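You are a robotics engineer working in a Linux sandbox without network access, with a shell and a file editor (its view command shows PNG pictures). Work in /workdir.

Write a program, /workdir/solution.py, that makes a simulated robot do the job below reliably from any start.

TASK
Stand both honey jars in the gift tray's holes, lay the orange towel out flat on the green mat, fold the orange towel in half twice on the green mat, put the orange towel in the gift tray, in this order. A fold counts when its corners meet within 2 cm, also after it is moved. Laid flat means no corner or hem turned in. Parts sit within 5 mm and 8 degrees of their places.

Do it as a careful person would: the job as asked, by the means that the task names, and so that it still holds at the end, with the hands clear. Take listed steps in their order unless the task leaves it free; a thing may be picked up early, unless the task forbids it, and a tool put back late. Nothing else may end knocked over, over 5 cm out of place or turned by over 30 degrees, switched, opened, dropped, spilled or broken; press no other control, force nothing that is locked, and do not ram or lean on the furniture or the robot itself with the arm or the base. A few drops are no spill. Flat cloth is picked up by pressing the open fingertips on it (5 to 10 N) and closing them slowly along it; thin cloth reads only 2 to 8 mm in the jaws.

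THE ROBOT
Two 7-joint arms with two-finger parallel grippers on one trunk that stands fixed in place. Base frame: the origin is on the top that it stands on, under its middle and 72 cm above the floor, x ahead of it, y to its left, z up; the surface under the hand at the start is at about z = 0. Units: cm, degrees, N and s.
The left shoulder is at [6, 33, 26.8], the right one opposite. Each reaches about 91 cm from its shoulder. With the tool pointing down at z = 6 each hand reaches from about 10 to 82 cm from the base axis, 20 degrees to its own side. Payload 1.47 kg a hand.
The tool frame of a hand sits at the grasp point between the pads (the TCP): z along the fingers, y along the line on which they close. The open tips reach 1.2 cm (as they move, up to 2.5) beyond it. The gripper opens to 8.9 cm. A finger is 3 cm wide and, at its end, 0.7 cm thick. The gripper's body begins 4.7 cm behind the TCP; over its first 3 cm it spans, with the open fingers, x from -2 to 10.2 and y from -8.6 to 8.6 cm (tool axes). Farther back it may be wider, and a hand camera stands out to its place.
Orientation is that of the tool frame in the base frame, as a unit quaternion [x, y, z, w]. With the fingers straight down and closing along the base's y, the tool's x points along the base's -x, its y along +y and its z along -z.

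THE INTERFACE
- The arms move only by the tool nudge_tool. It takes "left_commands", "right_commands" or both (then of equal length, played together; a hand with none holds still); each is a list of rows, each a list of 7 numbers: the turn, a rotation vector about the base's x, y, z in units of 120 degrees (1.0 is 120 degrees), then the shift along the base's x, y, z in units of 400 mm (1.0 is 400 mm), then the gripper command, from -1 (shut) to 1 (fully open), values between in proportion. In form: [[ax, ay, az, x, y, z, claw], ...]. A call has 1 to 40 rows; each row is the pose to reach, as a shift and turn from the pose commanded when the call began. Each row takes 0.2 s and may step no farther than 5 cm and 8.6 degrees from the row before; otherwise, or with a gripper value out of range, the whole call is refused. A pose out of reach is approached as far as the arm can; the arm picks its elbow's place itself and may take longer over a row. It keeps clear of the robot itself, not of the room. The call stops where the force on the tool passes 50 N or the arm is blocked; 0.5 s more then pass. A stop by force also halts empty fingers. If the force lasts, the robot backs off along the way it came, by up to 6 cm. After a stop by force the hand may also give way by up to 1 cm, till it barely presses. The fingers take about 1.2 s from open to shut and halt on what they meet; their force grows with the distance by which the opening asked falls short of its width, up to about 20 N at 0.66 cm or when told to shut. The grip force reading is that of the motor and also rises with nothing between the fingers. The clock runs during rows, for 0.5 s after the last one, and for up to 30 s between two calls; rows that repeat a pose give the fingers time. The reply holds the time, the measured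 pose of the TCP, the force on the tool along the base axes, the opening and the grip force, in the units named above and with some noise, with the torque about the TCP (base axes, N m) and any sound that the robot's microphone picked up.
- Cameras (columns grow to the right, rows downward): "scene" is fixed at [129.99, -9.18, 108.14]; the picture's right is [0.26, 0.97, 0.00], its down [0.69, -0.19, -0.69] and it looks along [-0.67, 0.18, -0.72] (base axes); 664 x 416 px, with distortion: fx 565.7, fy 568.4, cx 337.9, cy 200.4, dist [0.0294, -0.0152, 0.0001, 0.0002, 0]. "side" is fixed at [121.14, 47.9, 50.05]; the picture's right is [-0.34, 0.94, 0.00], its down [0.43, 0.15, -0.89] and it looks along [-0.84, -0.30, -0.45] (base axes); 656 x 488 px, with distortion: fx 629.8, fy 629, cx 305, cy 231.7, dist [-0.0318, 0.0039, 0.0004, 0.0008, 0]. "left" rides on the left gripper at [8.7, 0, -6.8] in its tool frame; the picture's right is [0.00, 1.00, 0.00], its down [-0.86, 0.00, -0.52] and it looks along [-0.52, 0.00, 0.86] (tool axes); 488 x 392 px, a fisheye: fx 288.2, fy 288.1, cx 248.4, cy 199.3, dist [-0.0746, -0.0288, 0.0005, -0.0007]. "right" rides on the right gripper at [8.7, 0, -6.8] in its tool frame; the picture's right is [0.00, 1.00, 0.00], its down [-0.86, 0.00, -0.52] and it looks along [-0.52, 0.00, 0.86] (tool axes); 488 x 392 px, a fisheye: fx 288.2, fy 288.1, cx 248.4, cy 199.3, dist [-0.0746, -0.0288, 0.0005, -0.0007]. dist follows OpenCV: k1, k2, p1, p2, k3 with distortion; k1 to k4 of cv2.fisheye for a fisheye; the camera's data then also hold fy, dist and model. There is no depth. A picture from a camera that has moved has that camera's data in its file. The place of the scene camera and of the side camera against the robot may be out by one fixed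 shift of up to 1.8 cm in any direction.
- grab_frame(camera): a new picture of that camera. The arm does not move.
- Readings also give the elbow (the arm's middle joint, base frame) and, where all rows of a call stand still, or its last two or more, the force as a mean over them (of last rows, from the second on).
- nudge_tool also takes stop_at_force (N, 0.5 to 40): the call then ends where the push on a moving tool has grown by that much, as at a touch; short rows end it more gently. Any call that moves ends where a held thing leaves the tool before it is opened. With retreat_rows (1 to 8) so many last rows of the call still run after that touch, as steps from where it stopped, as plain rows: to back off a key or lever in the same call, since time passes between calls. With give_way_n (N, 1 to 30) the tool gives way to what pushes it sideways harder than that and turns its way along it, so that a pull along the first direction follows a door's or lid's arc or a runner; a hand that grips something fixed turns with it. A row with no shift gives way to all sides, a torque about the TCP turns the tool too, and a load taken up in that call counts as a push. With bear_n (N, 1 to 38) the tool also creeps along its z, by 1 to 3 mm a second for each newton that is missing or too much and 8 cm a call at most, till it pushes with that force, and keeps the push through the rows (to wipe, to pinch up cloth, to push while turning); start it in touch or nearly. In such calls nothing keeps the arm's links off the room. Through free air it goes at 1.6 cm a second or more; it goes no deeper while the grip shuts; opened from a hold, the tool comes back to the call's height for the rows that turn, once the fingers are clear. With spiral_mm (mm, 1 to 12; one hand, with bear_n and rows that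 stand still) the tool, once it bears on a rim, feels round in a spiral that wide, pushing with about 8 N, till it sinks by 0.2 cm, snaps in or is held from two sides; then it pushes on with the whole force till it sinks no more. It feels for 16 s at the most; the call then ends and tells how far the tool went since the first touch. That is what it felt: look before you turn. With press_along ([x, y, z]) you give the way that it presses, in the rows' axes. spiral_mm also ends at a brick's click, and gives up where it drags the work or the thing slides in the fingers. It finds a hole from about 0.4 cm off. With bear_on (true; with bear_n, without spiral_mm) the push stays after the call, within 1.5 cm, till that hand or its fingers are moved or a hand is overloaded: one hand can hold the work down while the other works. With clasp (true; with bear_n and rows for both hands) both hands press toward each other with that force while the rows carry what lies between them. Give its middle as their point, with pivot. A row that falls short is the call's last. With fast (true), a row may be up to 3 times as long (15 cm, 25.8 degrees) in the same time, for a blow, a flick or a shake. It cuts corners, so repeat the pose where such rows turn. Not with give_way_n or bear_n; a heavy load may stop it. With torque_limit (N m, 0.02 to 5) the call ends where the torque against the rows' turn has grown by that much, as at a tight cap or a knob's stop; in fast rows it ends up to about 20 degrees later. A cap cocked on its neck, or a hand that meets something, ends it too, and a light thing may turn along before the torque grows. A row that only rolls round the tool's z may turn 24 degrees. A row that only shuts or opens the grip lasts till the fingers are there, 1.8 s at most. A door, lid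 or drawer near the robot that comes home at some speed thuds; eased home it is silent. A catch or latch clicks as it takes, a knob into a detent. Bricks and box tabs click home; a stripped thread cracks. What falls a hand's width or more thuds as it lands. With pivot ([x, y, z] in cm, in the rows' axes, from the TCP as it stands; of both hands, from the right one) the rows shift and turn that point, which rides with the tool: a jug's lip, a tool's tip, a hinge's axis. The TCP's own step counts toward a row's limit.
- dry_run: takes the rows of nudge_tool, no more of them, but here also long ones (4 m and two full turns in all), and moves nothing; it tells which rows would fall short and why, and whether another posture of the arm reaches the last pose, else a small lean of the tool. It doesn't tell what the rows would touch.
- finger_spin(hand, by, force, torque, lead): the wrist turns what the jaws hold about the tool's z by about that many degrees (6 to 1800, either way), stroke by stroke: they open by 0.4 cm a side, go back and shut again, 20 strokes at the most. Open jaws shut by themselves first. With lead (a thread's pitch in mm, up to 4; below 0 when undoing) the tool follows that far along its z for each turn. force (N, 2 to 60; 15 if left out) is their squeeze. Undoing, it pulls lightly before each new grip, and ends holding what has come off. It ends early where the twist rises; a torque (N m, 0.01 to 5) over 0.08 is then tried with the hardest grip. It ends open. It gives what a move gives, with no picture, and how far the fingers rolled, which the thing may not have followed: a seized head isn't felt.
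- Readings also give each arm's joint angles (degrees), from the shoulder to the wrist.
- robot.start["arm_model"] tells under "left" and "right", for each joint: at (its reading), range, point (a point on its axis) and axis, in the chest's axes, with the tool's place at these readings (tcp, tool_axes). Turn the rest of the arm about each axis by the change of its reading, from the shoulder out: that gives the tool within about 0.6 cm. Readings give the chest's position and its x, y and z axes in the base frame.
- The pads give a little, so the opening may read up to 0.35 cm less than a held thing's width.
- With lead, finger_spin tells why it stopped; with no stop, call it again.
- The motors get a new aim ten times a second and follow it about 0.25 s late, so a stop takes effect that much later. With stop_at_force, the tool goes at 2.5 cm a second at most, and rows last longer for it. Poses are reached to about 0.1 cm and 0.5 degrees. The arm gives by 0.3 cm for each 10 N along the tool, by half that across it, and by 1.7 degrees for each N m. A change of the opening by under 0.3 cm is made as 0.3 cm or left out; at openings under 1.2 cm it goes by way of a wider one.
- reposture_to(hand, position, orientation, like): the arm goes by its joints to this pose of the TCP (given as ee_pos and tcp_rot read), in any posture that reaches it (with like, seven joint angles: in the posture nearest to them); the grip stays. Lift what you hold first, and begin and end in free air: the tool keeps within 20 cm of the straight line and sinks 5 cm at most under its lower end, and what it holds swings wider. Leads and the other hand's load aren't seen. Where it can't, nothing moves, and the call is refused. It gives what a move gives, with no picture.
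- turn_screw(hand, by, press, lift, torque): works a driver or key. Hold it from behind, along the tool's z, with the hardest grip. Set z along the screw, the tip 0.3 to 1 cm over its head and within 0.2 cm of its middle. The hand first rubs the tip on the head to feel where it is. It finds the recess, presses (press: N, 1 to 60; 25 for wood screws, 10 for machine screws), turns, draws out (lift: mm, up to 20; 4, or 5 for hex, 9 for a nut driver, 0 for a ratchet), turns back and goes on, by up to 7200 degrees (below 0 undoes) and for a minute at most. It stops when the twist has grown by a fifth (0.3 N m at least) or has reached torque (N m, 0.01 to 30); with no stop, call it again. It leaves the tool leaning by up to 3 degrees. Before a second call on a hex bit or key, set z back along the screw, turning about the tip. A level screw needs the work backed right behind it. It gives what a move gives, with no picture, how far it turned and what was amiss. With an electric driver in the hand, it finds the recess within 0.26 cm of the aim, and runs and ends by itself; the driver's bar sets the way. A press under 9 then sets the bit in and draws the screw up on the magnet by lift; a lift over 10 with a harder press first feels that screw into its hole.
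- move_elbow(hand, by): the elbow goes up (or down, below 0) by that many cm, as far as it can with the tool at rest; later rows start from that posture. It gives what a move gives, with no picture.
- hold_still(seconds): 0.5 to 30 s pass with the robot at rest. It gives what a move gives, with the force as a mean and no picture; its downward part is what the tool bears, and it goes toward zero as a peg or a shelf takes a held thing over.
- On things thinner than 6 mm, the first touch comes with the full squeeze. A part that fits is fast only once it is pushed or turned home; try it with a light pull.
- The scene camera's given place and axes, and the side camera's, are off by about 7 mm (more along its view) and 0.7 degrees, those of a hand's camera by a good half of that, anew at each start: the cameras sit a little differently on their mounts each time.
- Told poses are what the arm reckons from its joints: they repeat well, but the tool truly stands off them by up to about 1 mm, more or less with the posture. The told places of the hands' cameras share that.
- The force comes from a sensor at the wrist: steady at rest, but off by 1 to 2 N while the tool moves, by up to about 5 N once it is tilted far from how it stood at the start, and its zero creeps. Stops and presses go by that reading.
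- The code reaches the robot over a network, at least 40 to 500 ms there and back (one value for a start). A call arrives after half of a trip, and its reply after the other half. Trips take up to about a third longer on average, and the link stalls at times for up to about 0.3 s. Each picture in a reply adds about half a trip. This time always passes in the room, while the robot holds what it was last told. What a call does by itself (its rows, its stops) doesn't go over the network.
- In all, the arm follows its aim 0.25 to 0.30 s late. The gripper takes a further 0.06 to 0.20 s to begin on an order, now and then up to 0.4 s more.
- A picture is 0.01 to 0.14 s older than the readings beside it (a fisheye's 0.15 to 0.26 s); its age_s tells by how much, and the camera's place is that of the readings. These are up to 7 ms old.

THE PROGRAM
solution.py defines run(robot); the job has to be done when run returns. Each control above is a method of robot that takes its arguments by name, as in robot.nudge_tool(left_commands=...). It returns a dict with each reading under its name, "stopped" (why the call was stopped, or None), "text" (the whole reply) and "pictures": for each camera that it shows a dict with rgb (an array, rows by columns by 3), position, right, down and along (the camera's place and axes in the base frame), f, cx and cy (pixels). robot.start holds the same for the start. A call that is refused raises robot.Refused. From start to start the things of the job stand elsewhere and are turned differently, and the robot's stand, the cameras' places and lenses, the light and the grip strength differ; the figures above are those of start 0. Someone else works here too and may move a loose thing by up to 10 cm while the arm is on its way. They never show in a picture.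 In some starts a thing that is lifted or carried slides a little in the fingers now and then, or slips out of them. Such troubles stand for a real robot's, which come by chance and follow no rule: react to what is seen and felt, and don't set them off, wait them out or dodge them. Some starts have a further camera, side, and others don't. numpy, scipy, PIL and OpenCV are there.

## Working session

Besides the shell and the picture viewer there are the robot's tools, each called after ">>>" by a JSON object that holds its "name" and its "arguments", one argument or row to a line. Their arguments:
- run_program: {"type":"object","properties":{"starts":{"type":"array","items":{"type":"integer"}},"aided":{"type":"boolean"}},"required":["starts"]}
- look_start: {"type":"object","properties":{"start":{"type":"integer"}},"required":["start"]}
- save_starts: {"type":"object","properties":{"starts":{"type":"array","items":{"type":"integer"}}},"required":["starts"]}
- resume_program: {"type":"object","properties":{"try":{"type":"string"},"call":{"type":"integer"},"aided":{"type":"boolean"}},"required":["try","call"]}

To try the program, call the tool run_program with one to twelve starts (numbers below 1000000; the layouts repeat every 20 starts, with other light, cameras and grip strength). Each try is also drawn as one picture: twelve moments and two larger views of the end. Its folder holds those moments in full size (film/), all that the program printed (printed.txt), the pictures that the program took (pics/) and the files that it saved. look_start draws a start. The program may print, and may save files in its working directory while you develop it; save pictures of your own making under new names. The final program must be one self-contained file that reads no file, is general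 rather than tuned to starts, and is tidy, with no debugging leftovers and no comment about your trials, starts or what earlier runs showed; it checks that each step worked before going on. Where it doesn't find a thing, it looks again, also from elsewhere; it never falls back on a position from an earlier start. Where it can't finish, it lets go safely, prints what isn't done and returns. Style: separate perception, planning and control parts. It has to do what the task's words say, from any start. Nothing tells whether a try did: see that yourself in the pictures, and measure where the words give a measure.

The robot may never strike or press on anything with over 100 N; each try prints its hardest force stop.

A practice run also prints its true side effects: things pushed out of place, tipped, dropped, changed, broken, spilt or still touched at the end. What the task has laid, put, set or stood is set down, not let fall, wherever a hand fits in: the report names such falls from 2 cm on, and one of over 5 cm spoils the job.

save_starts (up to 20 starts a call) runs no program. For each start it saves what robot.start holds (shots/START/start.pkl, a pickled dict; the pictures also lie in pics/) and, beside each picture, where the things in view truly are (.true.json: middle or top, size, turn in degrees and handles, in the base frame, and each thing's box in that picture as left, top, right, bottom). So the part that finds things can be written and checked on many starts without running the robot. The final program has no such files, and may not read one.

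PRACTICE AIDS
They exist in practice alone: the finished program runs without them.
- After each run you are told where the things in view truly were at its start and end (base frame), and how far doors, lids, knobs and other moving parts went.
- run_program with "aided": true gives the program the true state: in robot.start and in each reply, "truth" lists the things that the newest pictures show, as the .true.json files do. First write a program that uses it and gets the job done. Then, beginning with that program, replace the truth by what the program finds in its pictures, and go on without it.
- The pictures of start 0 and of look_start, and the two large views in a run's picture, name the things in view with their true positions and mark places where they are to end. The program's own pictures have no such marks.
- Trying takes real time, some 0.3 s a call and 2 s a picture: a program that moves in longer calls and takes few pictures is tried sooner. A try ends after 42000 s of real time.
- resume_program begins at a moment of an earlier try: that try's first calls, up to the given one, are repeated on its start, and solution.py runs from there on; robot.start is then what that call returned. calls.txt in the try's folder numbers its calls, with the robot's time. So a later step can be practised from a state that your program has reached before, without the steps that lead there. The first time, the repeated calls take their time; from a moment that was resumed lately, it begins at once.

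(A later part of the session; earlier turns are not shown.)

```bash
cd /workdir; wc -l src/*; cat src/a_head.py; cat src/e_job.py
```

```text
   58 src/a_head.py
  516 src/b_perception.py
  298 src/c_planning.py
  255 src/d_control.py
  543 src/e_job.py
 1670 total
"""Stand the honey jars in the gift tray, spread the towel on the mat, fold it twice and put it in the tray.

Lengths are in cm, angles in degrees, forces in N, all in the robot's base frame.
"""
from contextlib import suppress
from dataclasses import dataclass, replace
from itertools import product

import cv2
import numpy as np
from scipy.optimize import differential_evolution, least_squares
from scipy.spatial.transform import Rotation

cv2.setNumThreads(1)

HANDS = ('left', 'right')
SHOULDER = {'left': np.array([6., 33.]), 'right': np.array([6., -33.])}
FEET, FOOT_RADIUS = (*SHOULDER.values(), np.zeros(2)), 6.3
CAMERA_IN_TOOL = (8.7, 0., -6.8)
WRIST_TO_TOOL, FULL_GAP = 25.8, 8.9

MAT_SIZE = 46., 51.
JAR_RADIUS, JAR_HEIGHT, LID_RADIUS = 2.6, 7.6, 2.52
JAR_GRIP, JAR_GAP = 6.3, 7.
TRAY_SIZE, TRAY_RIM, TRAY_FLOOR = np.array([36., 21.8]), 3.6, .5
HOLES, HOLE_RADIUS, HOLE_RIM = ((-14.2, -7.), (-14.2, 7.)), 2.78, 2.5
COMPARTMENT, COMPARTMENT_SIZE = (3.5, 0.), np.array([27.5, 20.4])
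TOWEL_LENGTH, TOWEL_WIDTH = 43., 31.5
TOWEL_SIZE = np.array([TOWEL_WIDTH, TOWEL_LENGTH])
PACKET_SIZE = np.array([TOWEL_LENGTH, TOWEL_WIDTH]) / 2
STRIPE_PITCH, ORANGE, BEST_SKEW = 4.85, .38, .9
ONE_LAYER = .125
ATTEMPTS = 24


class Setback(Exception):
    """A step did not come out as planned."""


def unit(v):
    return np.asarray(v, float) / (np.linalg.norm(v, axis=-1, keepdims=True) + 1e-9)


def heading(angle):
    return np.array([np.cos(np.radians(angle)), np.sin(np.radians(angle))])


def bearing(v):
    return float(np.degrees(np.arctan2(v[1], v[0])))


def normal(v):
    return np.array([-v[1], v[0]])


def nearest_turn(angle, wanted, period=180.):
    """The angle, changed by whole periods, that comes closest to the wanted one."""
    return angle + period * round((wanted - angle) / period)


# ------------------------------------------------------------------ the job

class Job:
    def __init__(self, robot):
        self.hands = Hands(robot)
        self.mounts = {hand: np.zeros(6) for hand in HANDS}
        self.mat = self.brink = self.tray = self.hem_phase = None

    # Looking

    def look(self, hand, goal, **others):
        return View(self.hands.picture(hand, goal, **others), self.mounts[hand])

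    def search(self, what, lookouts, find):
        """Looks from one place after another till find makes the thing out."""
        for xy, height in lookouts:
            hand = nearest_hand(np.array(xy))
            other = other_than(hand)
            found = find(self.look(hand, watching(xy, height), **{other: parked(other)}))
            if found is not None:
                return found
        raise Setback(f'{what} is nowhere to be seen')

    def survey(self):
        """Finds the mat, and by its straight sides how the hand cameras truly sit."""
        self.hands.reposture('right', pose((35, -30), 30))
        self.hands.reposture('left', pose((38, 22), 32))
        mat = self.search('the mat', [((40, 12), 46), ((40, -20), 46), ((40, 40), 46)], rough_mat)
        over = np.array([max(mat.middle[0], 32.), mat.middle[1]])
        pictures = [('left', self.hands.picture('left', watching(over + [0, y], height, yaw, pitch), right=parked('right')))
                    for y, height, yaw, pitch in ((-7, 42, 100, 31), (0, 46, 180, 20), (11, 40, 260, 25))]
        mat = Rectangle.around(np.concatenate([mat_points(View(picture)) for _, picture in pictures]))
        pictures += [('right', self.hands.picture('right', watching(over - [0, 8], 42, yaw, 25.), left=parked('left')))
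                     for yaw in (200, 265)]
        self.mat, self.mounts = fit_mat(pictures, mat)
        self.brink = find_brink(View(pictures[0][1], self.mounts['left']), self.mat)

    def beside_mat(self, x, y):
        return np.array([max(self.mat.middle[0] + x, 30.), self.mat.middle[1] + y])

    def locate_tray(self):
        lookouts = [(self.beside_mat(x, y), 44) for x, y in ((4, 37), (12, 30), (-4, 42), (4, -37))]
        self.tray = self.search('the tray', lookouts, find_tray)

    def loose_jars(self, hand, seated):
        """Where jars stand beside the tray; if there are none, one that has fallen is stood there first."""
        def find(view):
            lids = [lid for lid in find_lids(view, view.origin[:2], 32.)
                    if self.tray.outside(view.on_level(view.pixels(np.r_[lid, JAR_HEIGHT]), HOLE_RIM)) > -1.
                    and self.tray.outside(lid) > 1. and clear_of_robot(lid) > 0]
            righted = (self.right_jar(hand, near, 5., seated) for near in ([] if lids else find_stray_jars(view, seated)))
            return lids or next(([jar] for jar in righted if jar is not None), None)

        lookouts = [(self.beside_mat(x, y), 40) for x, y in ((2, 14), (4, 42), (8, -5), (-8, 0), (0, -20), (-12, 55))]
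        return self.search('a jar', lookouts, find)

    def silhouette(self, xy, height=46., hand='left', z=.3, **others):
        return towel_on_mat(self.look(hand, watching(xy, height), **others), self.mat, self.brink, z)

    def measure(self, expected, z=.3):
        """Looks at the towel where it should lie as that rectangle; returns its silhouette and true rectangle."""
        cloth = self.silhouette(expected.middle, min(max(expected.size) + 6., 46.), z=z, right=parked('right'))
        found = cloth.rectangle(expected.size)
        if not found.has_size(expected.size, 3.) or self.mat.outside(found.corners()).max() > 4.5:
            raise Setback('the towel is out of shape')
        return cloth, found

    def look_into_tray(self):
        rough = compartment_of(self.tray)
        view = self.look('left', watching(rough.place(2., 0.), 31.), right=parked('right'))
        return view, find_compartment(view, rough)

    def locate_heap(self):
        lookouts = [(self.beside_mat(x, y), 44) for x, y in ((5, -22), (5, 5), (15, -35), (-5, -40))]
        with suppress(Setback):
            return self.search('the towel', lookouts, lambda view: find_heap(view, self.mat, self.tray))
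        self.locate_tray()
        return heap_in_tray(*self.look_into_tray())

    # The jars

    def stand_jars(self):
        self.locate_tray()
        hand = nearest_hand(self.tray.middle)
        holes = sorted(HOLES, key=lambda hole: np.linalg.norm(self.tray.place(*hole) - SHOULDER[hand]))
        if np.linalg.norm(lean_to_reach(hand, self.tray.place(*holes[0]))) < 5:
            holes.reverse()
        for count, hole in enumerate(holes):
            self.fill_hole(hand, hole, holes[:count])

    def look_closely(self, hand, xy, height, off=0.):
        return self.look(hand, fingertips(hand, xy, height, easy_yaw(hand, xy) + off, FULL_GAP))

    def fill_hole(self, hand, hole, filled):
        for count in range(7):
            place, seated = self.tray.place(*hole), [self.tray.place(*other) for other in filled]
            for off in (-60., 60., 0.) if count else (0.,):
                view = self.look_closely(hand, place, 17., off)
                if any(np.linalg.norm(lid - place) < 1.1 for lid in find_lids(view, place, 5., JAR_HEIGHT + TRAY_FLOOR)):
                    return
            try:
                place = find_hole(view, place)
                if place is None:
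                    raise Setback('the hole is not where it was')
                self.move_jar(hand, place, seated)
            except Setback:
                self.free_hands()
                self.locate_tray()
                with suppress(Setback):
                    self.right_jar(hand, self.tray.place(*np.mean(HOLES, axis=0)), 9., seated)
                self.free_hands()
        raise Setback('a jar does not stand in its hole')

    def move_jar(self, hand, hole, seated):
        jars = sorted(self.loose_jars(hand, seated), key=lambda jar: min(
            np.linalg.norm(jar - hole), 2 * np.linalg.norm(jar - self.open_spot(hand))))
        others = jars[1:] + seated
        for take, put in jar_grips(hand, jars[0], hole, others)[:12]:
            if self.hands.can_follow({hand: way_round(hand, self.hands.aim[hand], take, 16.)
                                      + way_round(hand, take, put, 16.)}):
                break
        else:
            raise Setback('the jar is out of reach')
        view = self.look(hand, changed(take, z=19., gap=FULL_GAP))
        lids = [lid for lid in find_lids(view, jars[0], 14.) if all(np.linalg.norm(lid - other) > 2. for other in others)]
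        if not lids:
            self.right_jar(hand, jars[0], 9., others)
        lids = [lid for lid in lids if np.linalg.norm(lid - jars[0]) < 2.]
        if not lids:
            raise Setback('the jar is not where it was')
        take = changed(take, xy=lids[0])
        self.hands.take_jar(hand, take)
        take, put = changed(take, gap=0.), changed(put, gap=0.)
        way = way_round(hand, take, raised(put, 5.), JAR_GRIP + TRAY_RIM + 2.)
        if any(distance_to_way(way, other) < 8.2 for other in others):
            way = way_round(hand, take, raised(put, 5.), JAR_GRIP + JAR_HEIGHT + 3.)
        self.hands.carry({hand: way})
        try:
            self.hands.seat_jar(hand, put)
        except Setback:
            self.hands.carry({hand: way_round(hand, self.hands.aim[hand], raised(take, 3.), 18.)})
            raise
        self.hands.let_go([hand], JAR_GAP - .3)

    def open_spot(self, hand):
        return SHOULDER[hand] + 46. * unit(self.mat.middle + [13., -15.] - SHOULDER[hand])

    def right_jar(self, hand, near, reach, seated):
        """Stands the jar that has fallen near that place on the mat and returns where; None if there is no jar."""
        hands, spot = self.hands, self.open_spot(hand)
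        obstacles = np.r_[tray_rims(self.tray), jar_walls(seated)]
        for _ in range(6):
            over = SHOULDER[hand] + unit(near - SHOULDER[hand]) * np.clip(np.linalg.norm(near - SHOULDER[hand]), 19., 62.)
            views = [self.look_closely(hand, over, 20., off) for off in (-90., 0., 90.)]
            for jar in find_standing_jars(views, near, reach):
                if all(np.linalg.norm(jar - other) > 3. for other in seated):
                    return jar
            jar = fit_jar(views, near, reach, seated)
            if jar is None:
                return None
            middle, axis = jar
            for take, put in rightings(hand, middle, axis, spot, obstacles):
                if hands.can_follow({hand: way_round(hand, hands.aim[hand], take, 16.)}):
                    hands.take_jar(hand, take)
                    hands.carry({hand: way_round(hand, hands.aim[hand], put, 17. if self.tray.outside(near) < 9. else 8.)})
                    hands.put_back([hand])
                    hands.rest([hand])
                    near, reach = spot, 7.
                    break
            else:
                start, end = freeing(hand, middle, axis, spot, obstacles)
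                hands.rub({hand: [raised(start, .5), end]}, 3.)
                near, reach = end[:2], 7.
        raise Setback('a jar lies on its side')

    # Spreading the towel

    def insist(self, hands, pinch):
        """Calls pinch, with the number of the try, till it doesn't fail."""
        for count in range(2):
            try:
                return pinch(count)
            except Setback:
                self.hands.put_back([hand for hand in hands if self.hands.at(hand)[2] < 8.] or hands)
        return pinch(2)

    def take_tip(self, hand, over, direction, **others):
        """Pinches the corner that sticks out farthest in that direction."""
        def pinch(count):
            tip = self.silhouette(over, 36., hand, **others).tip(direction)
            self.hands.pinch({hand: tip_grip(hand, *tip, count)})

        self.insist([hand], pinch)

    def lane(self):
        """The x along which the towel is trailed, well away from the table's edge."""
        return min(self.brink - 19., 36.)

    def trail(self, hand):
        """Trails the towel, held anywhere, over the mat; the left hand takes the corner that comes last."""
        x, y = self.lane(), self.mat.middle[1]
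        side, first, clear = (1, min(y + 22., 28.), 42.) if hand == 'left' else (-1, y - 33., 24.)
        top = pose((x, first), 42.)
        self.hands.carry({hand: [changed(self.hands.aim[hand], z=clear), top, top, top] + [
            pose((x, first - side * along), z, lean=(0., -side * lean)) for along, z, lean in ((2, 39, 0), (42, 21, 15), (49, 4.5, 25))]})
        self.hands.let_go([hand], 6.)
        self.take_tip('left', (max(x, 31.), first - 22. * side), heading(90 * side), right=parked('right'))

    def take_heap(self, hand, heap):
        """Pinches the towel anywhere."""
        grip, other = fingertips(hand, heap, .3, 180., 7.), other_than(hand)
        self.hands.travel({other: parked(other), hand: raised(grip, 7.)})
        self.hands.lower(hand, grip, 4.)
        self.hands.gather([hand], 2., 5.)

    def take_corner(self):
        """Gets a corner of the towel into the left hand."""
        if not any(map(self.hands.holds, HANDS)):
            heap = self.locate_heap()
            if self.mat.outside(heap) < -6.:
                self.take_tip('left', (max(heap[0], 32.), heap[1]), heading(-55.), right=parked('right'))
            else:
                self.take_heap('left' if heap[1] > self.mat.middle[1] else 'right', heap)
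        if self.hands.holds('right'):
            self.trail('right')

    def take_diagonal(self, middle):
        """From one corner in the left hand to opposite corners in both; returns their distance."""
        hands, x = self.hands, self.lane() - 1.
        top, over = fingertips('left', (x, -2.), 53., lean=25. * heading(-50)), (max(x + 1., 31.), 8.)
        for _ in range(4):
            held = hands.aim['left']
            hands.carry({'left': [changed(held, xy=.75 * held[:2] + .25 * top[:2], z=max(held[2], 24.)), top, top, top,
                                  raised(top, -2.), pose((x + 1., 32), 37.), pose((x + 1., 37), 29.)]})
            tail = None
            with suppress(Setback):
                tail = self.silhouette(over, 36., 'right').tip(heading(-90))[0]
            if tail is None or tail[1] > 18.:
                hands.travel({'right': parked('right')})
                self.trail('left')
                continue
            self.take_tip('right', over, heading(-90))
            hands.carry(in_turn(both_hands(middle, 30., 30.)))
            span = hands.stretch(middle, 30., 47.)
            if span > TOWEL_LENGTH - 4.:
                return span
            self.keep_towel_in('right')
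            self.trail('right')
        raise Setback('the hands do not get opposite corners')

    def take_long_hem(self):
        """From any heap to both hands holding the ends of a long hem; returns their distance."""
        hands, near = self.hands, min(self.brink - 24., 25.)
        y = self.mat.middle[1] + near - 29.
< truncated lines 322-327 >
...t'), self.mounts['right'])
        hand, side = ('left', 1) if stripe_bearing(view, end + [3.5, 14. - span / 2]) > 0 else ('right', -1)
        hands.carry(in_turn(both_hands(end, span, .8)))
        hands.let_go([hand])
        self.take_tip(hand, (min(start[0] - 7., 44.), y + 8. * side), heading(25 * side))

        middle = np.array([30., self.mat.middle[1] - 1.])
        hands.carry(in_turn(both_hands(middle, 26., 34.)))
        span = hands.stretch(middle, 34., 42.)
        if not TOWEL_WIDTH - 1. < span < TOWEL_LENGTH - 1.7:
            self.keep_towel_in(hand)
            raise Setback('the hands do not hold a long hem')
        return span

    def lay(self, start, end, span, hanging):
        first, *stations = laying_down(start, end, span, hanging)
        self.hands.carry(in_turn(first, first))
        self.hands.carry(in_turn(*stations), step=2.5)

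    def take_near_hem(self, sheet):
        """From the spread towel to both hands holding the ends of its near hem; returns their distance."""
        place = regripping_place(sheet, self.brink)
        self.hands.rub({hand: [fingertips(hand, each.place(4., y)) for each in (sheet, place)] for hand, y in zip(HANDS, (15., -17.))})
        for hand, side in zip(HANDS, (1, -1)):
            self.take_tip(hand, (31., place.middle[1] + 12. * side), heading(180. - 30. * side))
        span = self.hands.span() - .3
        self.hands.carry(in_turn(both_hands(np.array([28., place.middle[1]]), span, 34.)))
        return span

    def lay_out(self, span):
        """Lays the towel down from its held hem and returns where.

        The hem is let go just beyond the table's edge, where its creases fall open, and then drawn back.
        One hand or the other has the towel all that time.
        """
        hands, place, (start, end) = self.hands, spreading_place(self.mat), laying_lane(self.mat, self.brink)
        self.lay(start, end, span, TOWEL_WIDTH - 1.)
        hands.let_go(['left'])
        cloth = self.silhouette((self.brink - 16., end[1] + 3.), 42.)
        seen = cloth.rectangle(place.size)
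        sheet = replace(seen, middle=seen.place((TOWEL_WIDTH - seen.size[0]) / 2, 0.), size=place.size)
        spots = {'left': (-6., 17.), 'right': (-12.5, -14.)} if place.turn else {'left': (-12.5, 16.), 'right': (-12.5, -16.)}
        if (abs(seen.size[1] - TOWEL_LENGTH) > 6. or cloth.outline[:, 0].min() > self.brink - 17.
                or not all(cloth.covers(sheet.place(*spot)) for spot in spots.values())):
            raise Setback('the towel did not open out')

        hands.reach_down({'left': fingertips('left', sheet.place(*spots['left']))})
        hands.pin('left')
        hands.let_go(['right'])
        hands.reach_down({'right': fingertips('right', sheet.place(*spots['right']))})
        hands.stroke({hand: [fingertips(hand, place.place(*spot))] for hand, spot in spots.items()})
        return place

    def spread(self):
        """Lays the towel flat and returns its rectangle. Turning it over brings on top what is tucked under."""
        sheet = None
        for _ in range(4):
            sheet, flat = self.smooth_corners(self.lay_out(self.take_near_hem(sheet) if sheet else self.take_long_hem()))
            if flat:
                return self.square_up(sheet)
        raise Setback('the towel does not lie flat')

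    def smooth_corners(self, sheet):
        """Strokes out the corners that are bent or turned in, and returns the towel's rectangle and whether it is flat."""
        for count, tolerance in enumerate((.55, .7, .8, 1.)):
            cloth, sheet = self.measure(replace(sheet, size=TOWEL_SIZE))
            bent = bent_corners(cloth, sheet, self.mat, tolerance)
            if not bent or count == 3 or cloth.flaw(sheet) > 7.:
                break
            for corner in bent:
                hand = HANDS[int(sheet.local(corner)[1] < 0)]
                if count and cloth.missing(corner) < 1.7:
                    self.hands.rub({hand: unbending(hand, sheet, corner, 5.6 - .8 * count)}, 6.)
                else:
                    self.stroke_out(hand, sheet, corner)
        self.hem_phase = sum(cloth.stripe_phase(sheet.place(-sheet.size[0] / 2, y), sheet.axes()[0]) for y in (-8., 0., 8.))
        return sheet, not bent and cloth.flaw(sheet) < 1. and sheet.has_size(TOWEL_SIZE, .9)

    def square_up(self, sheet):
        """Gives the flat towel the skew at which its corners come to lie on one another."""
        for _ in range(2):
            if abs(BEST_SKEW - sheet.skew) > .8:
                self.hands.rub(in_turn(*squaring(sheet, BEST_SKEW - sheet.skew)))
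                sheet = self.measure(sheet)[1]
        return sheet

    def stroke_out(self, hand, sheet, corner):
        """One hand holds the long hem down while the other strokes along it and out over the corner."""
        (end, side), other = np.sign(sheet.local(corner)), other_than(hand)

        def on_hem(which, inside):
            return fingertips(which, corner - np.array([1.4 * end, inside * side]) @ sheet.axes(), 0., 180. + sheet.turn)

        self.hands.reach_down({hand: on_hem(hand, 9.), other: on_hem(other, 31.)})
        self.hands.pin(other)
        self.hands.stroke({hand: [on_hem(hand, -1.5)]}, 2.5)
        self.hands.rise([other])

    # Folding

    def reach_exactly(self, grips, cloth, across):
        """Reaches down to the grips, correcting them on the way by how the stripes run between the fingers."""
        hands = self.hands
        hands.reach_down({hand: raised(grip, .7) for hand, grip in grips.items()})
        offsets = {hand: finger_offset(View(hands.snapshot(hand), self.mounts[hand]), hands.tips(hand), cloth, across)
                   for hand in grips}
        hands.touch_down({hand: changed(grip, xy=grip[:2] - np.clip(offsets[hand], -.4, .4) * across)
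                          for hand, grip in grips.items()})

    def lift_middle(self, cloth, sheet, doubled):
        """Pinches all layers at both ends of the sheet's middle line; two come up evenly only from their very middle."""
        hands, (inset, gap, force) = self.hands, (1.6, 5.6, 11.) if doubled else (1.4, 4., 7.)
        grips = both_hands(sheet.middle, sheet.size[0] - 2 * inset, 0., sheet.turn, 180. + sheet.turn, gap=gap)
        if doubled:
            self.reach_exactly(grips, cloth, normal(sheet.axes()[0]))
        else:
            hands.reach_down(grips)
        with suppress(Setback):
            hands.gather(HANDS, 1.3, force)
            hands.rise(HANDS, 3.)
            if all((2.6 if doubled and hand == 'right' else 1.5) * ONE_LAYER < hands.width(hand) < .8 for hand in HANDS):
                return
        hands.put_back(['left'] if hands.width('right') < 2.6 * ONE_LAYER else HANDS)
        raise Setback('the towel does not come up evenly')

    def fold(self, sheet, doubled):
        """Folds the sheet in half along its own x and returns the new rectangle, whose crease faces the robot."""
        cloth, sheet = self.measure(sheet, z=.6 if doubled else .3)
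        hands, size = self.hands, np.array([sheet.size[1] / 2, sheet.size[0]])
        self.lift_middle(cloth, sheet, doubled)
        crease = np.array([min(self.brink - 4., 56.) - size[0], max(self.mat.corners()[:, 1].min() + size[1] / 2 + 2.5, 0.)])
        hands.carry(in_turn(*combing(sheet, hands.span(), self.brink, crease, 35 if doubled else 20)), step=2.2)
        hands.set_gap(HANDS, 3.)
        hands.move({hand: [changed(hands.aim[hand], shift=(-3., 0., 0.), lean=hands.aim[hand][4:6] - [7., 0.])] for hand in HANDS}, step=1.5)
        hands.rise(HANDS)
        hands.rest(HANDS)
        cloth, folded = self.measure(Rectangle(crease + [size[0] / 2, 0.], 0., size), z=.6)
        if not (folded.has_size(size, 1.8) if doubled else hems_meet(cloth, folded)):
            raise Setback('the corners of the fold do not meet')
        return folded

    def unbend_corners(self, folded):
        """Makes the open corners of the towel, folded once, lie down."""
        self.hands.rub({hand: unbending(hand, folded, corner) for hand, corner in zip(HANDS, folded.corners()[[2, 1]])}, 6.)

    def lay_corner_down(self, packet):
        """Makes the packet's top corner lie on the others. Seen from above it could stand up unnoticed."""
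        for tolerance, depth in ((1.15, 4.8), (1.35, 6.4), (1.5, 4.), (1.7, None)):
            packet = self.measure(packet, z=.6)[1]
            view = self.look('left', peering(packet))
            if corner_height(view, towel_on_mat(view, self.mat, self.brink, 0.), packet) < tolerance:
                return
            if depth:
                self.hands.rub({'left': unbending('left', packet, packet.corners()[0], depth)}, 6.)
        raise Setback('a corner of the towel stands up')

    def press_out(self, hand, packet, height):
        for way in pressing_out(hand, packet, height):
            self.hands.rub({hand: way}, 6.5)

    def make_corners_meet(self, look, height, curl=0.):
        """Smooths the packet that look shows till its corners meet; its closed end may curl by so much."""
        leeway = np.array([1. + curl, 1.])
        for count, tolerance in enumerate((1.3, 1.45, 1.5, 1.55, 1.6)):
            cloth, packet = look()
            if parting(cloth, packet, self.hem_phase) < tolerance and packet.has_size(PACKET_SIZE, leeway):
                return packet
            if count == 4 or not packet.has_size(PACKET_SIZE, leeway + .8):
                raise Setback('the corners of the folds do not meet')
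            self.press_out('left', packet, height)

    def fold_twice(self, sheet):
        """Returns the packet's rectangle; its spine is on its own plus y side and its corners are at its minus x end."""
        folded = self.fold(sheet, doubled=False)
        self.unbend_corners(folded)
        folded = self.fold(folded, doubled=True)
        self.press_out('right', folded.crosswise(), .5)
        turned = Rectangle(np.array([np.clip(self.mat.middle[0] + 5., 30., 39.), self.mat.middle[1] - 7.]), 0., PACKET_SIZE)
        self.hands.rub({'left': [fingertips('left', place.middle, .3, place.turn + 90., 7.8) for place in (folded.crosswise(), turned)]})
        self.lay_corner_down(turned)
        return self.make_corners_meet(lambda: self.measure(turned, z=.6), .5)

    # Packing

    def take_spine(self, packet):
        """The right hand holds the packet's spine up, so that the left can clamp all layers flat at its middle."""
        hands, (pleat, held_up) = self.hands, raising_spine(packet)
        hands.pinch({'right': pleat}, 6., 1.8)
        hands.carry({'right': [held_up]}, step=2.)
        way = clamping_spine(packet, hands.tips('right'))
        hands.travel({'left': changed(way[0], shift=(0., 9., 8.))})
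        hands.move({'left': way}, step=2.5)
        hands.carry({'left': [changed(way[-1], gap=gap) for gap in (3., 1.5, 0., 0.)]})
        along, outward = packet.axes()
        hands.move({'right': [changed(held_up, shift=(*2. * along, -1.))]})
        hands.set_gap(['right'], 4.)
        hands.move({'right': [changed(hands.aim['right'], shift=(*(x * along + y * outward), z))
                              for x, y, z in ((2., -4., 5.), (2., -20., 12.))]})

    def pack(self, packet):
        """Draws the packet into the tray by its spine."""
        self.locate_tray()
        _, compartment = empty = self.look_into_tray()
        self.take_spine(self.measure(packet, z=.6)[1])
        self.hands.carry({'left': over_the_rim(self.hands.tips('left')[:2], compartment)}, step=2.)
        self.hands.let_go(['left'], 3.)
        self.make_corners_meet(lambda: self.packet_in_tray(empty), TRAY_FLOOR + .5, curl=1.5)

    def packet_in_tray(self, empty):
        """The packed towel's silhouette and rectangle, apart from its closed corner, which may stand up a little."""
        cloth = towel_in_tray(*self.look_into_tray(), empty)
        cloth.disregard(cloth.rectangle(PACKET_SIZE).corners()[2], 9.)
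        return cloth, cloth.rectangle(PACKET_SIZE)

    # After a setback

    def bring_down(self, holding):
        """Takes the held towel over the mat and lowers it till it lies there."""
        hands = self.hands
        shift = [self.lane() - 3., self.mat.middle[1] - 8.] - np.mean([hands.tips(hand)[:2] for hand in holding], axis=0)
        clear = 16. if len(holding) == 2 else 36.
        hands.follow({hand: [raised(hands.aim[hand], max(16. - hands.at(hand)[2], 0.))]
                      + [fingertips(hand, hands.tips(hand)[:2] + shift, z, hands.aim[hand][3])
                         for z in (max(hands.tips(hand)[2], clear), 6.)] for hand in holding}, step=3.)

    def keep_towel_in(self, hand):
        """Leaves the towel in that hand, or else in the other, and takes the free hand out of the way."""
        hands = self.hands
        if all(map(hands.holds, HANDS)):
            self.bring_down(HANDS)
        free = [other_than(hand)] if hands.holds(hand) else [each for each in HANDS if not hands.holds(each)]
        hands.let_go(free, 6.)
        hands.rest(free)

    def free_hands(self):
        """Sets down whatever the hands hold and takes them aside."""
        hands = self.hands
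        hands.call('hold_still', seconds=1.)
        holding = [hand for hand in HANDS if hands.holds(hand)]
        if holding and max(map(hands.width, holding)) < 3.:
            if len(holding) == 1:
                self.keep_towel_in(*holding)
            self.bring_down(holding)
        if holding:
            hands.put_back(holding)
        for hand in HANDS:
            if hands.at(hand)[2] < 16.:
                hands.let_go([hand], max(hands.width(hand), JAR_GAP))
        hands.rest(HANDS)

    def recover(self, keep_hold):
        """Gets ready to spread the towel anew; a corner that is still held saves looking for one."""
        if keep_hold:
            with suppress(Setback):
                return self.keep_towel_in('left')
        self.free_hands()

    def fold_and_pack(self):
        """Goes through all steps of the towel, and from the beginning again where one does not come out well."""
        for attempt in range(ATTEMPTS):
            began = self.hands.readings['time']
            try:
                return self.pack(self.fold_twice(self.spread()))
            except Setback as setback:
                if attempt == ATTEMPTS - 1:
                    raise
                print(f'Starting the towel anew, because {setback}')
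                self.recover(keep_hold=self.hands.readings['time'] - began > 30.)


def run(robot):
    job = Job(robot)
    steps = [(job.survey, 'find the mat'), (job.stand_jars, 'stand both jars in the holes'),
             (job.fold_and_pack, 'lay the towel flat, fold it twice and put it in the tray')]
    try:
        while steps:
            steps[0][0]()
            steps.pop(0)
    except Setback as setback:
        print(f'Not done, because {setback}:', '; '.join(name for _, name in steps))
    with suppress(Setback):
        job.free_hands()
```

```bash
cd /workdir; sed -n 255,275p src/e_job.py; cat src/d_control.py
```

```text
        hands, near = self.hands, min(self.brink - 24., 25.)
        y = self.mat.middle[1] + near - 29.
        start, end = np.array([min(self.brink - 4., 53.), y]), np.array([near, y])
        self.take_corner()
        span = self.take_diagonal(start)
        self.lay(start, end, span, 25.)
        hands.carry(in_turn(*[both_hands(end, span - 3., 7.)] * 2))
        view = View(hands.snapshot('right'), self.mounts['right'])
        hand, side = ('left', 1) if stripe_bearing(view, end + [3.5, 14. - span / 2]) > 0 else ('right', -1)
        hands.carry(in_turn(both_hands(end, span, .8)))
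        hands.let_go([hand])
        self.take_tip(hand, (min(start[0] - 7., 44.), y + 8. * side), heading(25 * side))

        middle = np.array([30., self.mat.middle[1] - 1.])
        hands.carry(in_turn(both_hands(middle, 26., 34.)))
        span = hands.stretch(middle, 34., 42.)
        if not TOWEL_WIDTH - 1. < span < TOWEL_LENGTH - 1.7:
            self.keep_towel_in(hand)
            raise Setback('the hands do not hold a long hem')
        return span



# ------------------------------------------------------------------ control

class Arms:
    """Moves the two hands along straight lines between poses and keeps the newest readings."""

    def __init__(self, robot):
        self.robot = robot
        self.readings = dict(robot.start)
        self.aim = {}
        for hand in HANDS:
            self.aim[hand] = pose((0, 0), 0, gap=FULL_GAP)
            self.adopt_measured(hand)

    def at(self, hand):
        return np.array(self.readings[hand + '_ee_pos'], float)

    def turned(self, hand):
        return Rotation.from_quat(self.readings[hand + '_tcp_rot'])

    def tips(self, hand):
        return self.at(hand) + self.turned(hand).apply([0, 0, 2.5])

    def span(self):
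        return np.linalg.norm(self.tips('left') - self.tips('right'))

    def width(self, hand):
        return self.readings[hand + '_grip_width']

    def call(self, control, **arguments):
        try:
            reply = getattr(self.robot, control)(**arguments)
        except self.robot.Refused as refusal:
            raise Setback(f'{control} was refused: {refusal}')
        self.readings.update(reply)
        return reply

    def adopt_measured(self, hand):
        self.aim[hand] = pose_of(self.at(hand), self.turned(hand), self.aim[hand][3], self.aim[hand][6])

    def commands(self, paths):
        rows = {}
        for hand, poses in paths.items():
            back = self.turned(hand).inv()
            rows[hand + '_commands'] = [
                [*((orientation(p) * back).as_rotvec(degrees=True) / 120).tolist(),
                 *((p[:3] - self.at(hand)) / 40).tolist(),
                 float(np.clip(2 * p[6] / FULL_GAP - 1, -1, 1))] for p in poses]
        return rows

    def interpolate(self, ways, step, turn):
        """Cuts the ways, lists of poses of equal length for each hand, into rows that keep in step."""
        paths = {hand: [] for hand in ways}
        last = {hand: changed(self.aim[hand], xy=self.at(hand)[:2], z=self.at(hand)[2]) for hand in ways}
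        for stops in zip(*ways.values()):
            stops = dict(zip(ways, stops))
            legs = [stops[hand] - last[hand] for hand in ways]
            count = int(np.ceil(max(max(np.linalg.norm(d[:3]) / step, (abs(d[3]) + np.linalg.norm(d[4:6])) / turn, 1)
                                    for d in legs)))
            for hand, d in zip(ways, legs):
                paths[hand] += [last[hand] + d * k / count for k in range(1, count + 1)]
            last = stops
        return paths

    def follow(self, ways, step=4.5, turn=7., **options):
        """Moves through the ways and returns why the move was stopped, or None."""
        paths = self.interpolate(ways, step, turn)
        count = len(next(iter(paths.values())))
        for first in range(0, count, 40):
            part = {hand: poses[first:first + 40] for hand, poses in paths.items()}
            stopped = self.call('nudge_tool', **self.commands(part), **options)['stopped']
            for hand, poses in part.items():
                self.aim[hand] = poses[-1].copy()
            if stopped or 'bear_n' in options or any(self.is_off(hand) for hand in part):
                for hand in part:
                    self.adopt_measured(hand)
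                return stopped or (None if 'bear_n' in options else 'fell short')
        return None

    def is_off(self, hand):
        twist = (orientation(self.aim[hand]) * self.turned(hand).inv()).magnitude()
        return np.linalg.norm(self.aim[hand][:3] - self.at(hand)) > 1.5 or np.degrees(twist) > 3

    def can_follow(self, ways):
        return 'fall short' not in self.robot.dry_run(**self.commands(self.interpolate(ways, 60., 60.)))['text']

    def reposture(self, hand, goal):
        """Goes to the pose with the elbow straight up and the wrist in the middle of its range."""
        azimuth, mirror = bearing(goal[:2] - SHOULDER[hand]), np.sign(SHOULDER[hand][1])
        like = [-mirror * azimuth, -15., 0., 110., 0., 75., mirror * (goal[3] - azimuth - 180.)]
        self.call('reposture_to', hand=hand, position=goal[:3].tolist(),
                  orientation=orientation(goal).as_quat().tolist(), like=np.array(like).tolist())
        self.aim[hand] = changed(goal, gap=self.aim[hand][6])
        self.adopt_measured(hand)

    def contortion(self, hand):
        """How awkwardly the arm stands: over 1 with the elbow far out to one side or the wrist flipped over."""
        wrist = self.at(hand) - self.turned(hand).apply([0, 0, WRIST_TO_TOOL])
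        aside = (self.readings[hand + '_elbow'][:2] - SHOULDER[hand]) @ normal(unit(wrist[:2] - SHOULDER[hand]))
        return max(abs(aside) / 24., abs(self.readings[hand + '_joint angles'][4]) / 125.)


class Hands(Arms):
    """What the hands can do with jars and cloth. A skill that doesn't work raises Setback."""

    def move(self, ways, **options):
        stopped = self.follow(ways, **options)
        if stopped:
            raise Setback(stopped)

    def is_in_the_way(self, hand, way, room):
        return distance_to_way([self.aim[other_than(hand)], *way], self.at(hand)[:2]) < room

    def travel(self, goals, height=16.):
        """Takes empty hands to their goals over everything that stands on the table; an idle hand makes room."""
        def ways():
            return {hand: way_round(hand, self.aim[hand], goal, height) + [goal] for hand, goal in goals.items()}

        for other in set(HANDS) - set(goals):
            if self.aim[other][6] > 2. and self.is_in_the_way(other, *ways().values(), 27.):
                self.rest([other])
            elif self.is_in_the_way(other, *ways().values(), 13.):
                raise Setback('the hands are in the way of each other')
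        if max(map(self.contortion, goals)) > 1. or self.follow(ways()):
            self.rest(list(goals))
            self.move(ways())

    def raise_elbows(self, hands):
        for hand in hands:
            if self.contortion(hand) > .25:
                with suppress(Setback):
                    self.call('move_elbow', hand=hand, by=15.)

    def rest(self, hands):
        """Takes empty hands aside and there, well apart, brings their arms out of any awkward posture."""
        apart = {hand: (self.at(hand) - self.at(other_than(hand)))[:2] for hand in hands}
        if any(np.linalg.norm(offset) < 16. for offset in apart.values()):
            self.follow({hand: [changed(self.aim[hand], shift=(*7. * unit(offset), 0.))] for hand, offset in apart.items()},
                        step=.5, stop_at_force=12.)
        stuck = self.follow({hand: way_round(hand, self.aim[hand], parked(hand), 18.) for hand in hands})
        if stuck:
            for hand in sorted(hands, key=lambda hand: np.linalg.norm(self.at(hand) - parked(hand)[:3])) * 2:
                out = self.at(hand)[:2] - SHOULDER[hand]
                xy = SHOULDER[hand] + unit(out) * np.clip(np.linalg.norm(out), 28., 34.)
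                self.follow({hand: [changed(self.aim[hand], z=max(self.at(hand)[2], 14.))]})
                self.follow({hand: [changed(self.aim[hand], xy=xy, z=24.)]})
                self.follow({hand: way_round(hand, self.aim[hand], parked(hand), 18.)})
        for hand in hands:
            if (stuck or self.contortion(hand) > .4) and self.at(hand)[2] > 18. and self.span() > 42.:
                with suppress(Setback):
                    self.reposture(hand, parked(hand))

    def picture(self, hand, goal, **others):
        self.travel({hand: goal, **others})
        return self.snapshot(hand)

    def snapshot(self, hand):
        return self.call('grab_frame', camera=hand)['pictures'][hand]

    def set_gap(self, hands, gap):
        self.follow({hand: [changed(self.aim[hand], gap=gap)] * 2 for hand in hands})

    def lower(self, hand, goal, force):
        """Goes to the goal unless the hand touches something first, and tells whether it did."""
        return self.follow({hand: [goal]}, step=.5, stop_at_force=force) is not None

    def rise(self, hands, by=6.):
        up = {hand: [raised(self.aim[hand], by)] for hand in hands}
        if self.follow(up, step=by / 3):
            self.move(up, step=by / 3)

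    def let_go(self, hands, gap=4.):
        self.set_gap(hands, gap)
        with suppress(Setback):
            self.rise(hands)

    def take_jar(self, hand, grip):
        self.travel({hand: raised(grip, 5.3)}, 12.)
        if self.lower(hand, grip, 5.):
            raise Setback('the fingers met something beside the jar')
        self.set_gap([hand], 0.)
        if abs(self.width(hand) - 2 * JAR_RADIUS) > .5:
            raise Setback('the jar is not in the fingers')

    def seat_jar(self, hand, seated):
        """Lowers the held jar into a hole, feeling for it if the jar lands on the rim."""
        self.lower(hand, raised(seated, -.6), 4.)
        if 1.4 < self.at(hand)[2] - seated[2] < 2.8:
            self.follow({hand: [self.aim[hand]] * 3}, bear_n=8., spiral_mm=5., press_along=[0, 0, -1])
        if self.at(hand)[2] > seated[2] + 1.6:
            raise Setback('the jar did not go into the hole')

    def reach_down(self, poses):
        self.travel({hand: raised(p, 5.) for hand, p in poses.items()}, 12.)
        self.raise_elbows(poses)
        self.touch_down(poses)

    def touch_down(self, poses):
        self.follow({hand: [raised(p, .45)] for hand, p in poses.items()}, step=.5, stop_at_force=15.)
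        if any(np.linalg.norm(self.at(hand) - p[:3]) > 1.8 for hand, p in poses.items()):
            raise Setback('the fingers do not get down to the cloth')

    def bear(self, ways, force, **options):
        """Lets the fingertips' push on the cloth build up, and keeps it along the ways."""
        self.follow({hand: [self.aim[hand]] * 8 + way for hand, way in ways.items()},
                    step=.8, turn=5., bear_n=force, press_along=[0, 0, -1], **options)

    def pinch(self, grips, force=7., gathered=1.3):
        self.reach_down(grips)
        self.gather(grips, gathered, force)

    def gather(self, hands, gathered, force):
        """Presses the open fingertips on the cloth, gathers a ridge between them, shuts on it and lifts it a little."""
        self.bear({hand: [changed(self.aim[hand], gap=gap) for gap in np.linspace(self.aim[hand][6], gathered, 7)]
                   for hand in hands}, force)
        self.set_gap(hands, 0.)
        self.rise(hands, 2.)
        self.check_held(hands)

    def pin(self, hand):
        """Holds the cloth under the fingertips down till that hand is moved again."""
        self.bear({hand: []}, 6., bear_on=True)

    def stroke(self, ways, force=4.):
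        """Bears on the cloth under the fingertips, takes it along the ways and lifts off."""
        self.bear({hand: [raised(p, .45) for p in way] for hand, way in ways.items()}, force)
        self.rise(ways)

    def rub(self, ways, force=4.):
        """Reaches down to the first pose of each way and strokes slowly through the others."""
        self.reach_down({hand: way[0] for hand, way in ways.items()})
        self.stroke({hand: [p for a, b in zip(way, way[1:]) for p in np.linspace(a, b, 8)] for hand, way in ways.items()}, force)

    def holds(self, hand):
        return self.aim[hand][6] < .5 and self.width(hand) >= ONE_LAYER

    def check_held(self, hands):
        if not all(self.holds(hand) for hand in hands):
            raise Setback('the fingers are empty')

    def put_back(self, hands):
        """Lowers the hands till they or what they hold touch down, and lets go."""
        self.follow({hand: [changed(self.aim[hand], z=3.1)] for hand in hands}, step=1., stop_at_force=4.)
        self.let_go(hands, max(4., *(self.width(hand) + 2.2 for hand in hands)))

    def carry(self, ways, step=3.):
        self.move(ways, step=step)
        self.check_held(ways)

    def stretch(self, middle, height, widest):
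        """Draws the hands apart till the cloth between them is taut, or to the widest, and returns their distance."""
        self.follow(in_turn(both_hands(middle, widest, height)), step=.25, stop_at_force=2.5)
        self.check_held(HANDS)
        return self.span() - .2
```

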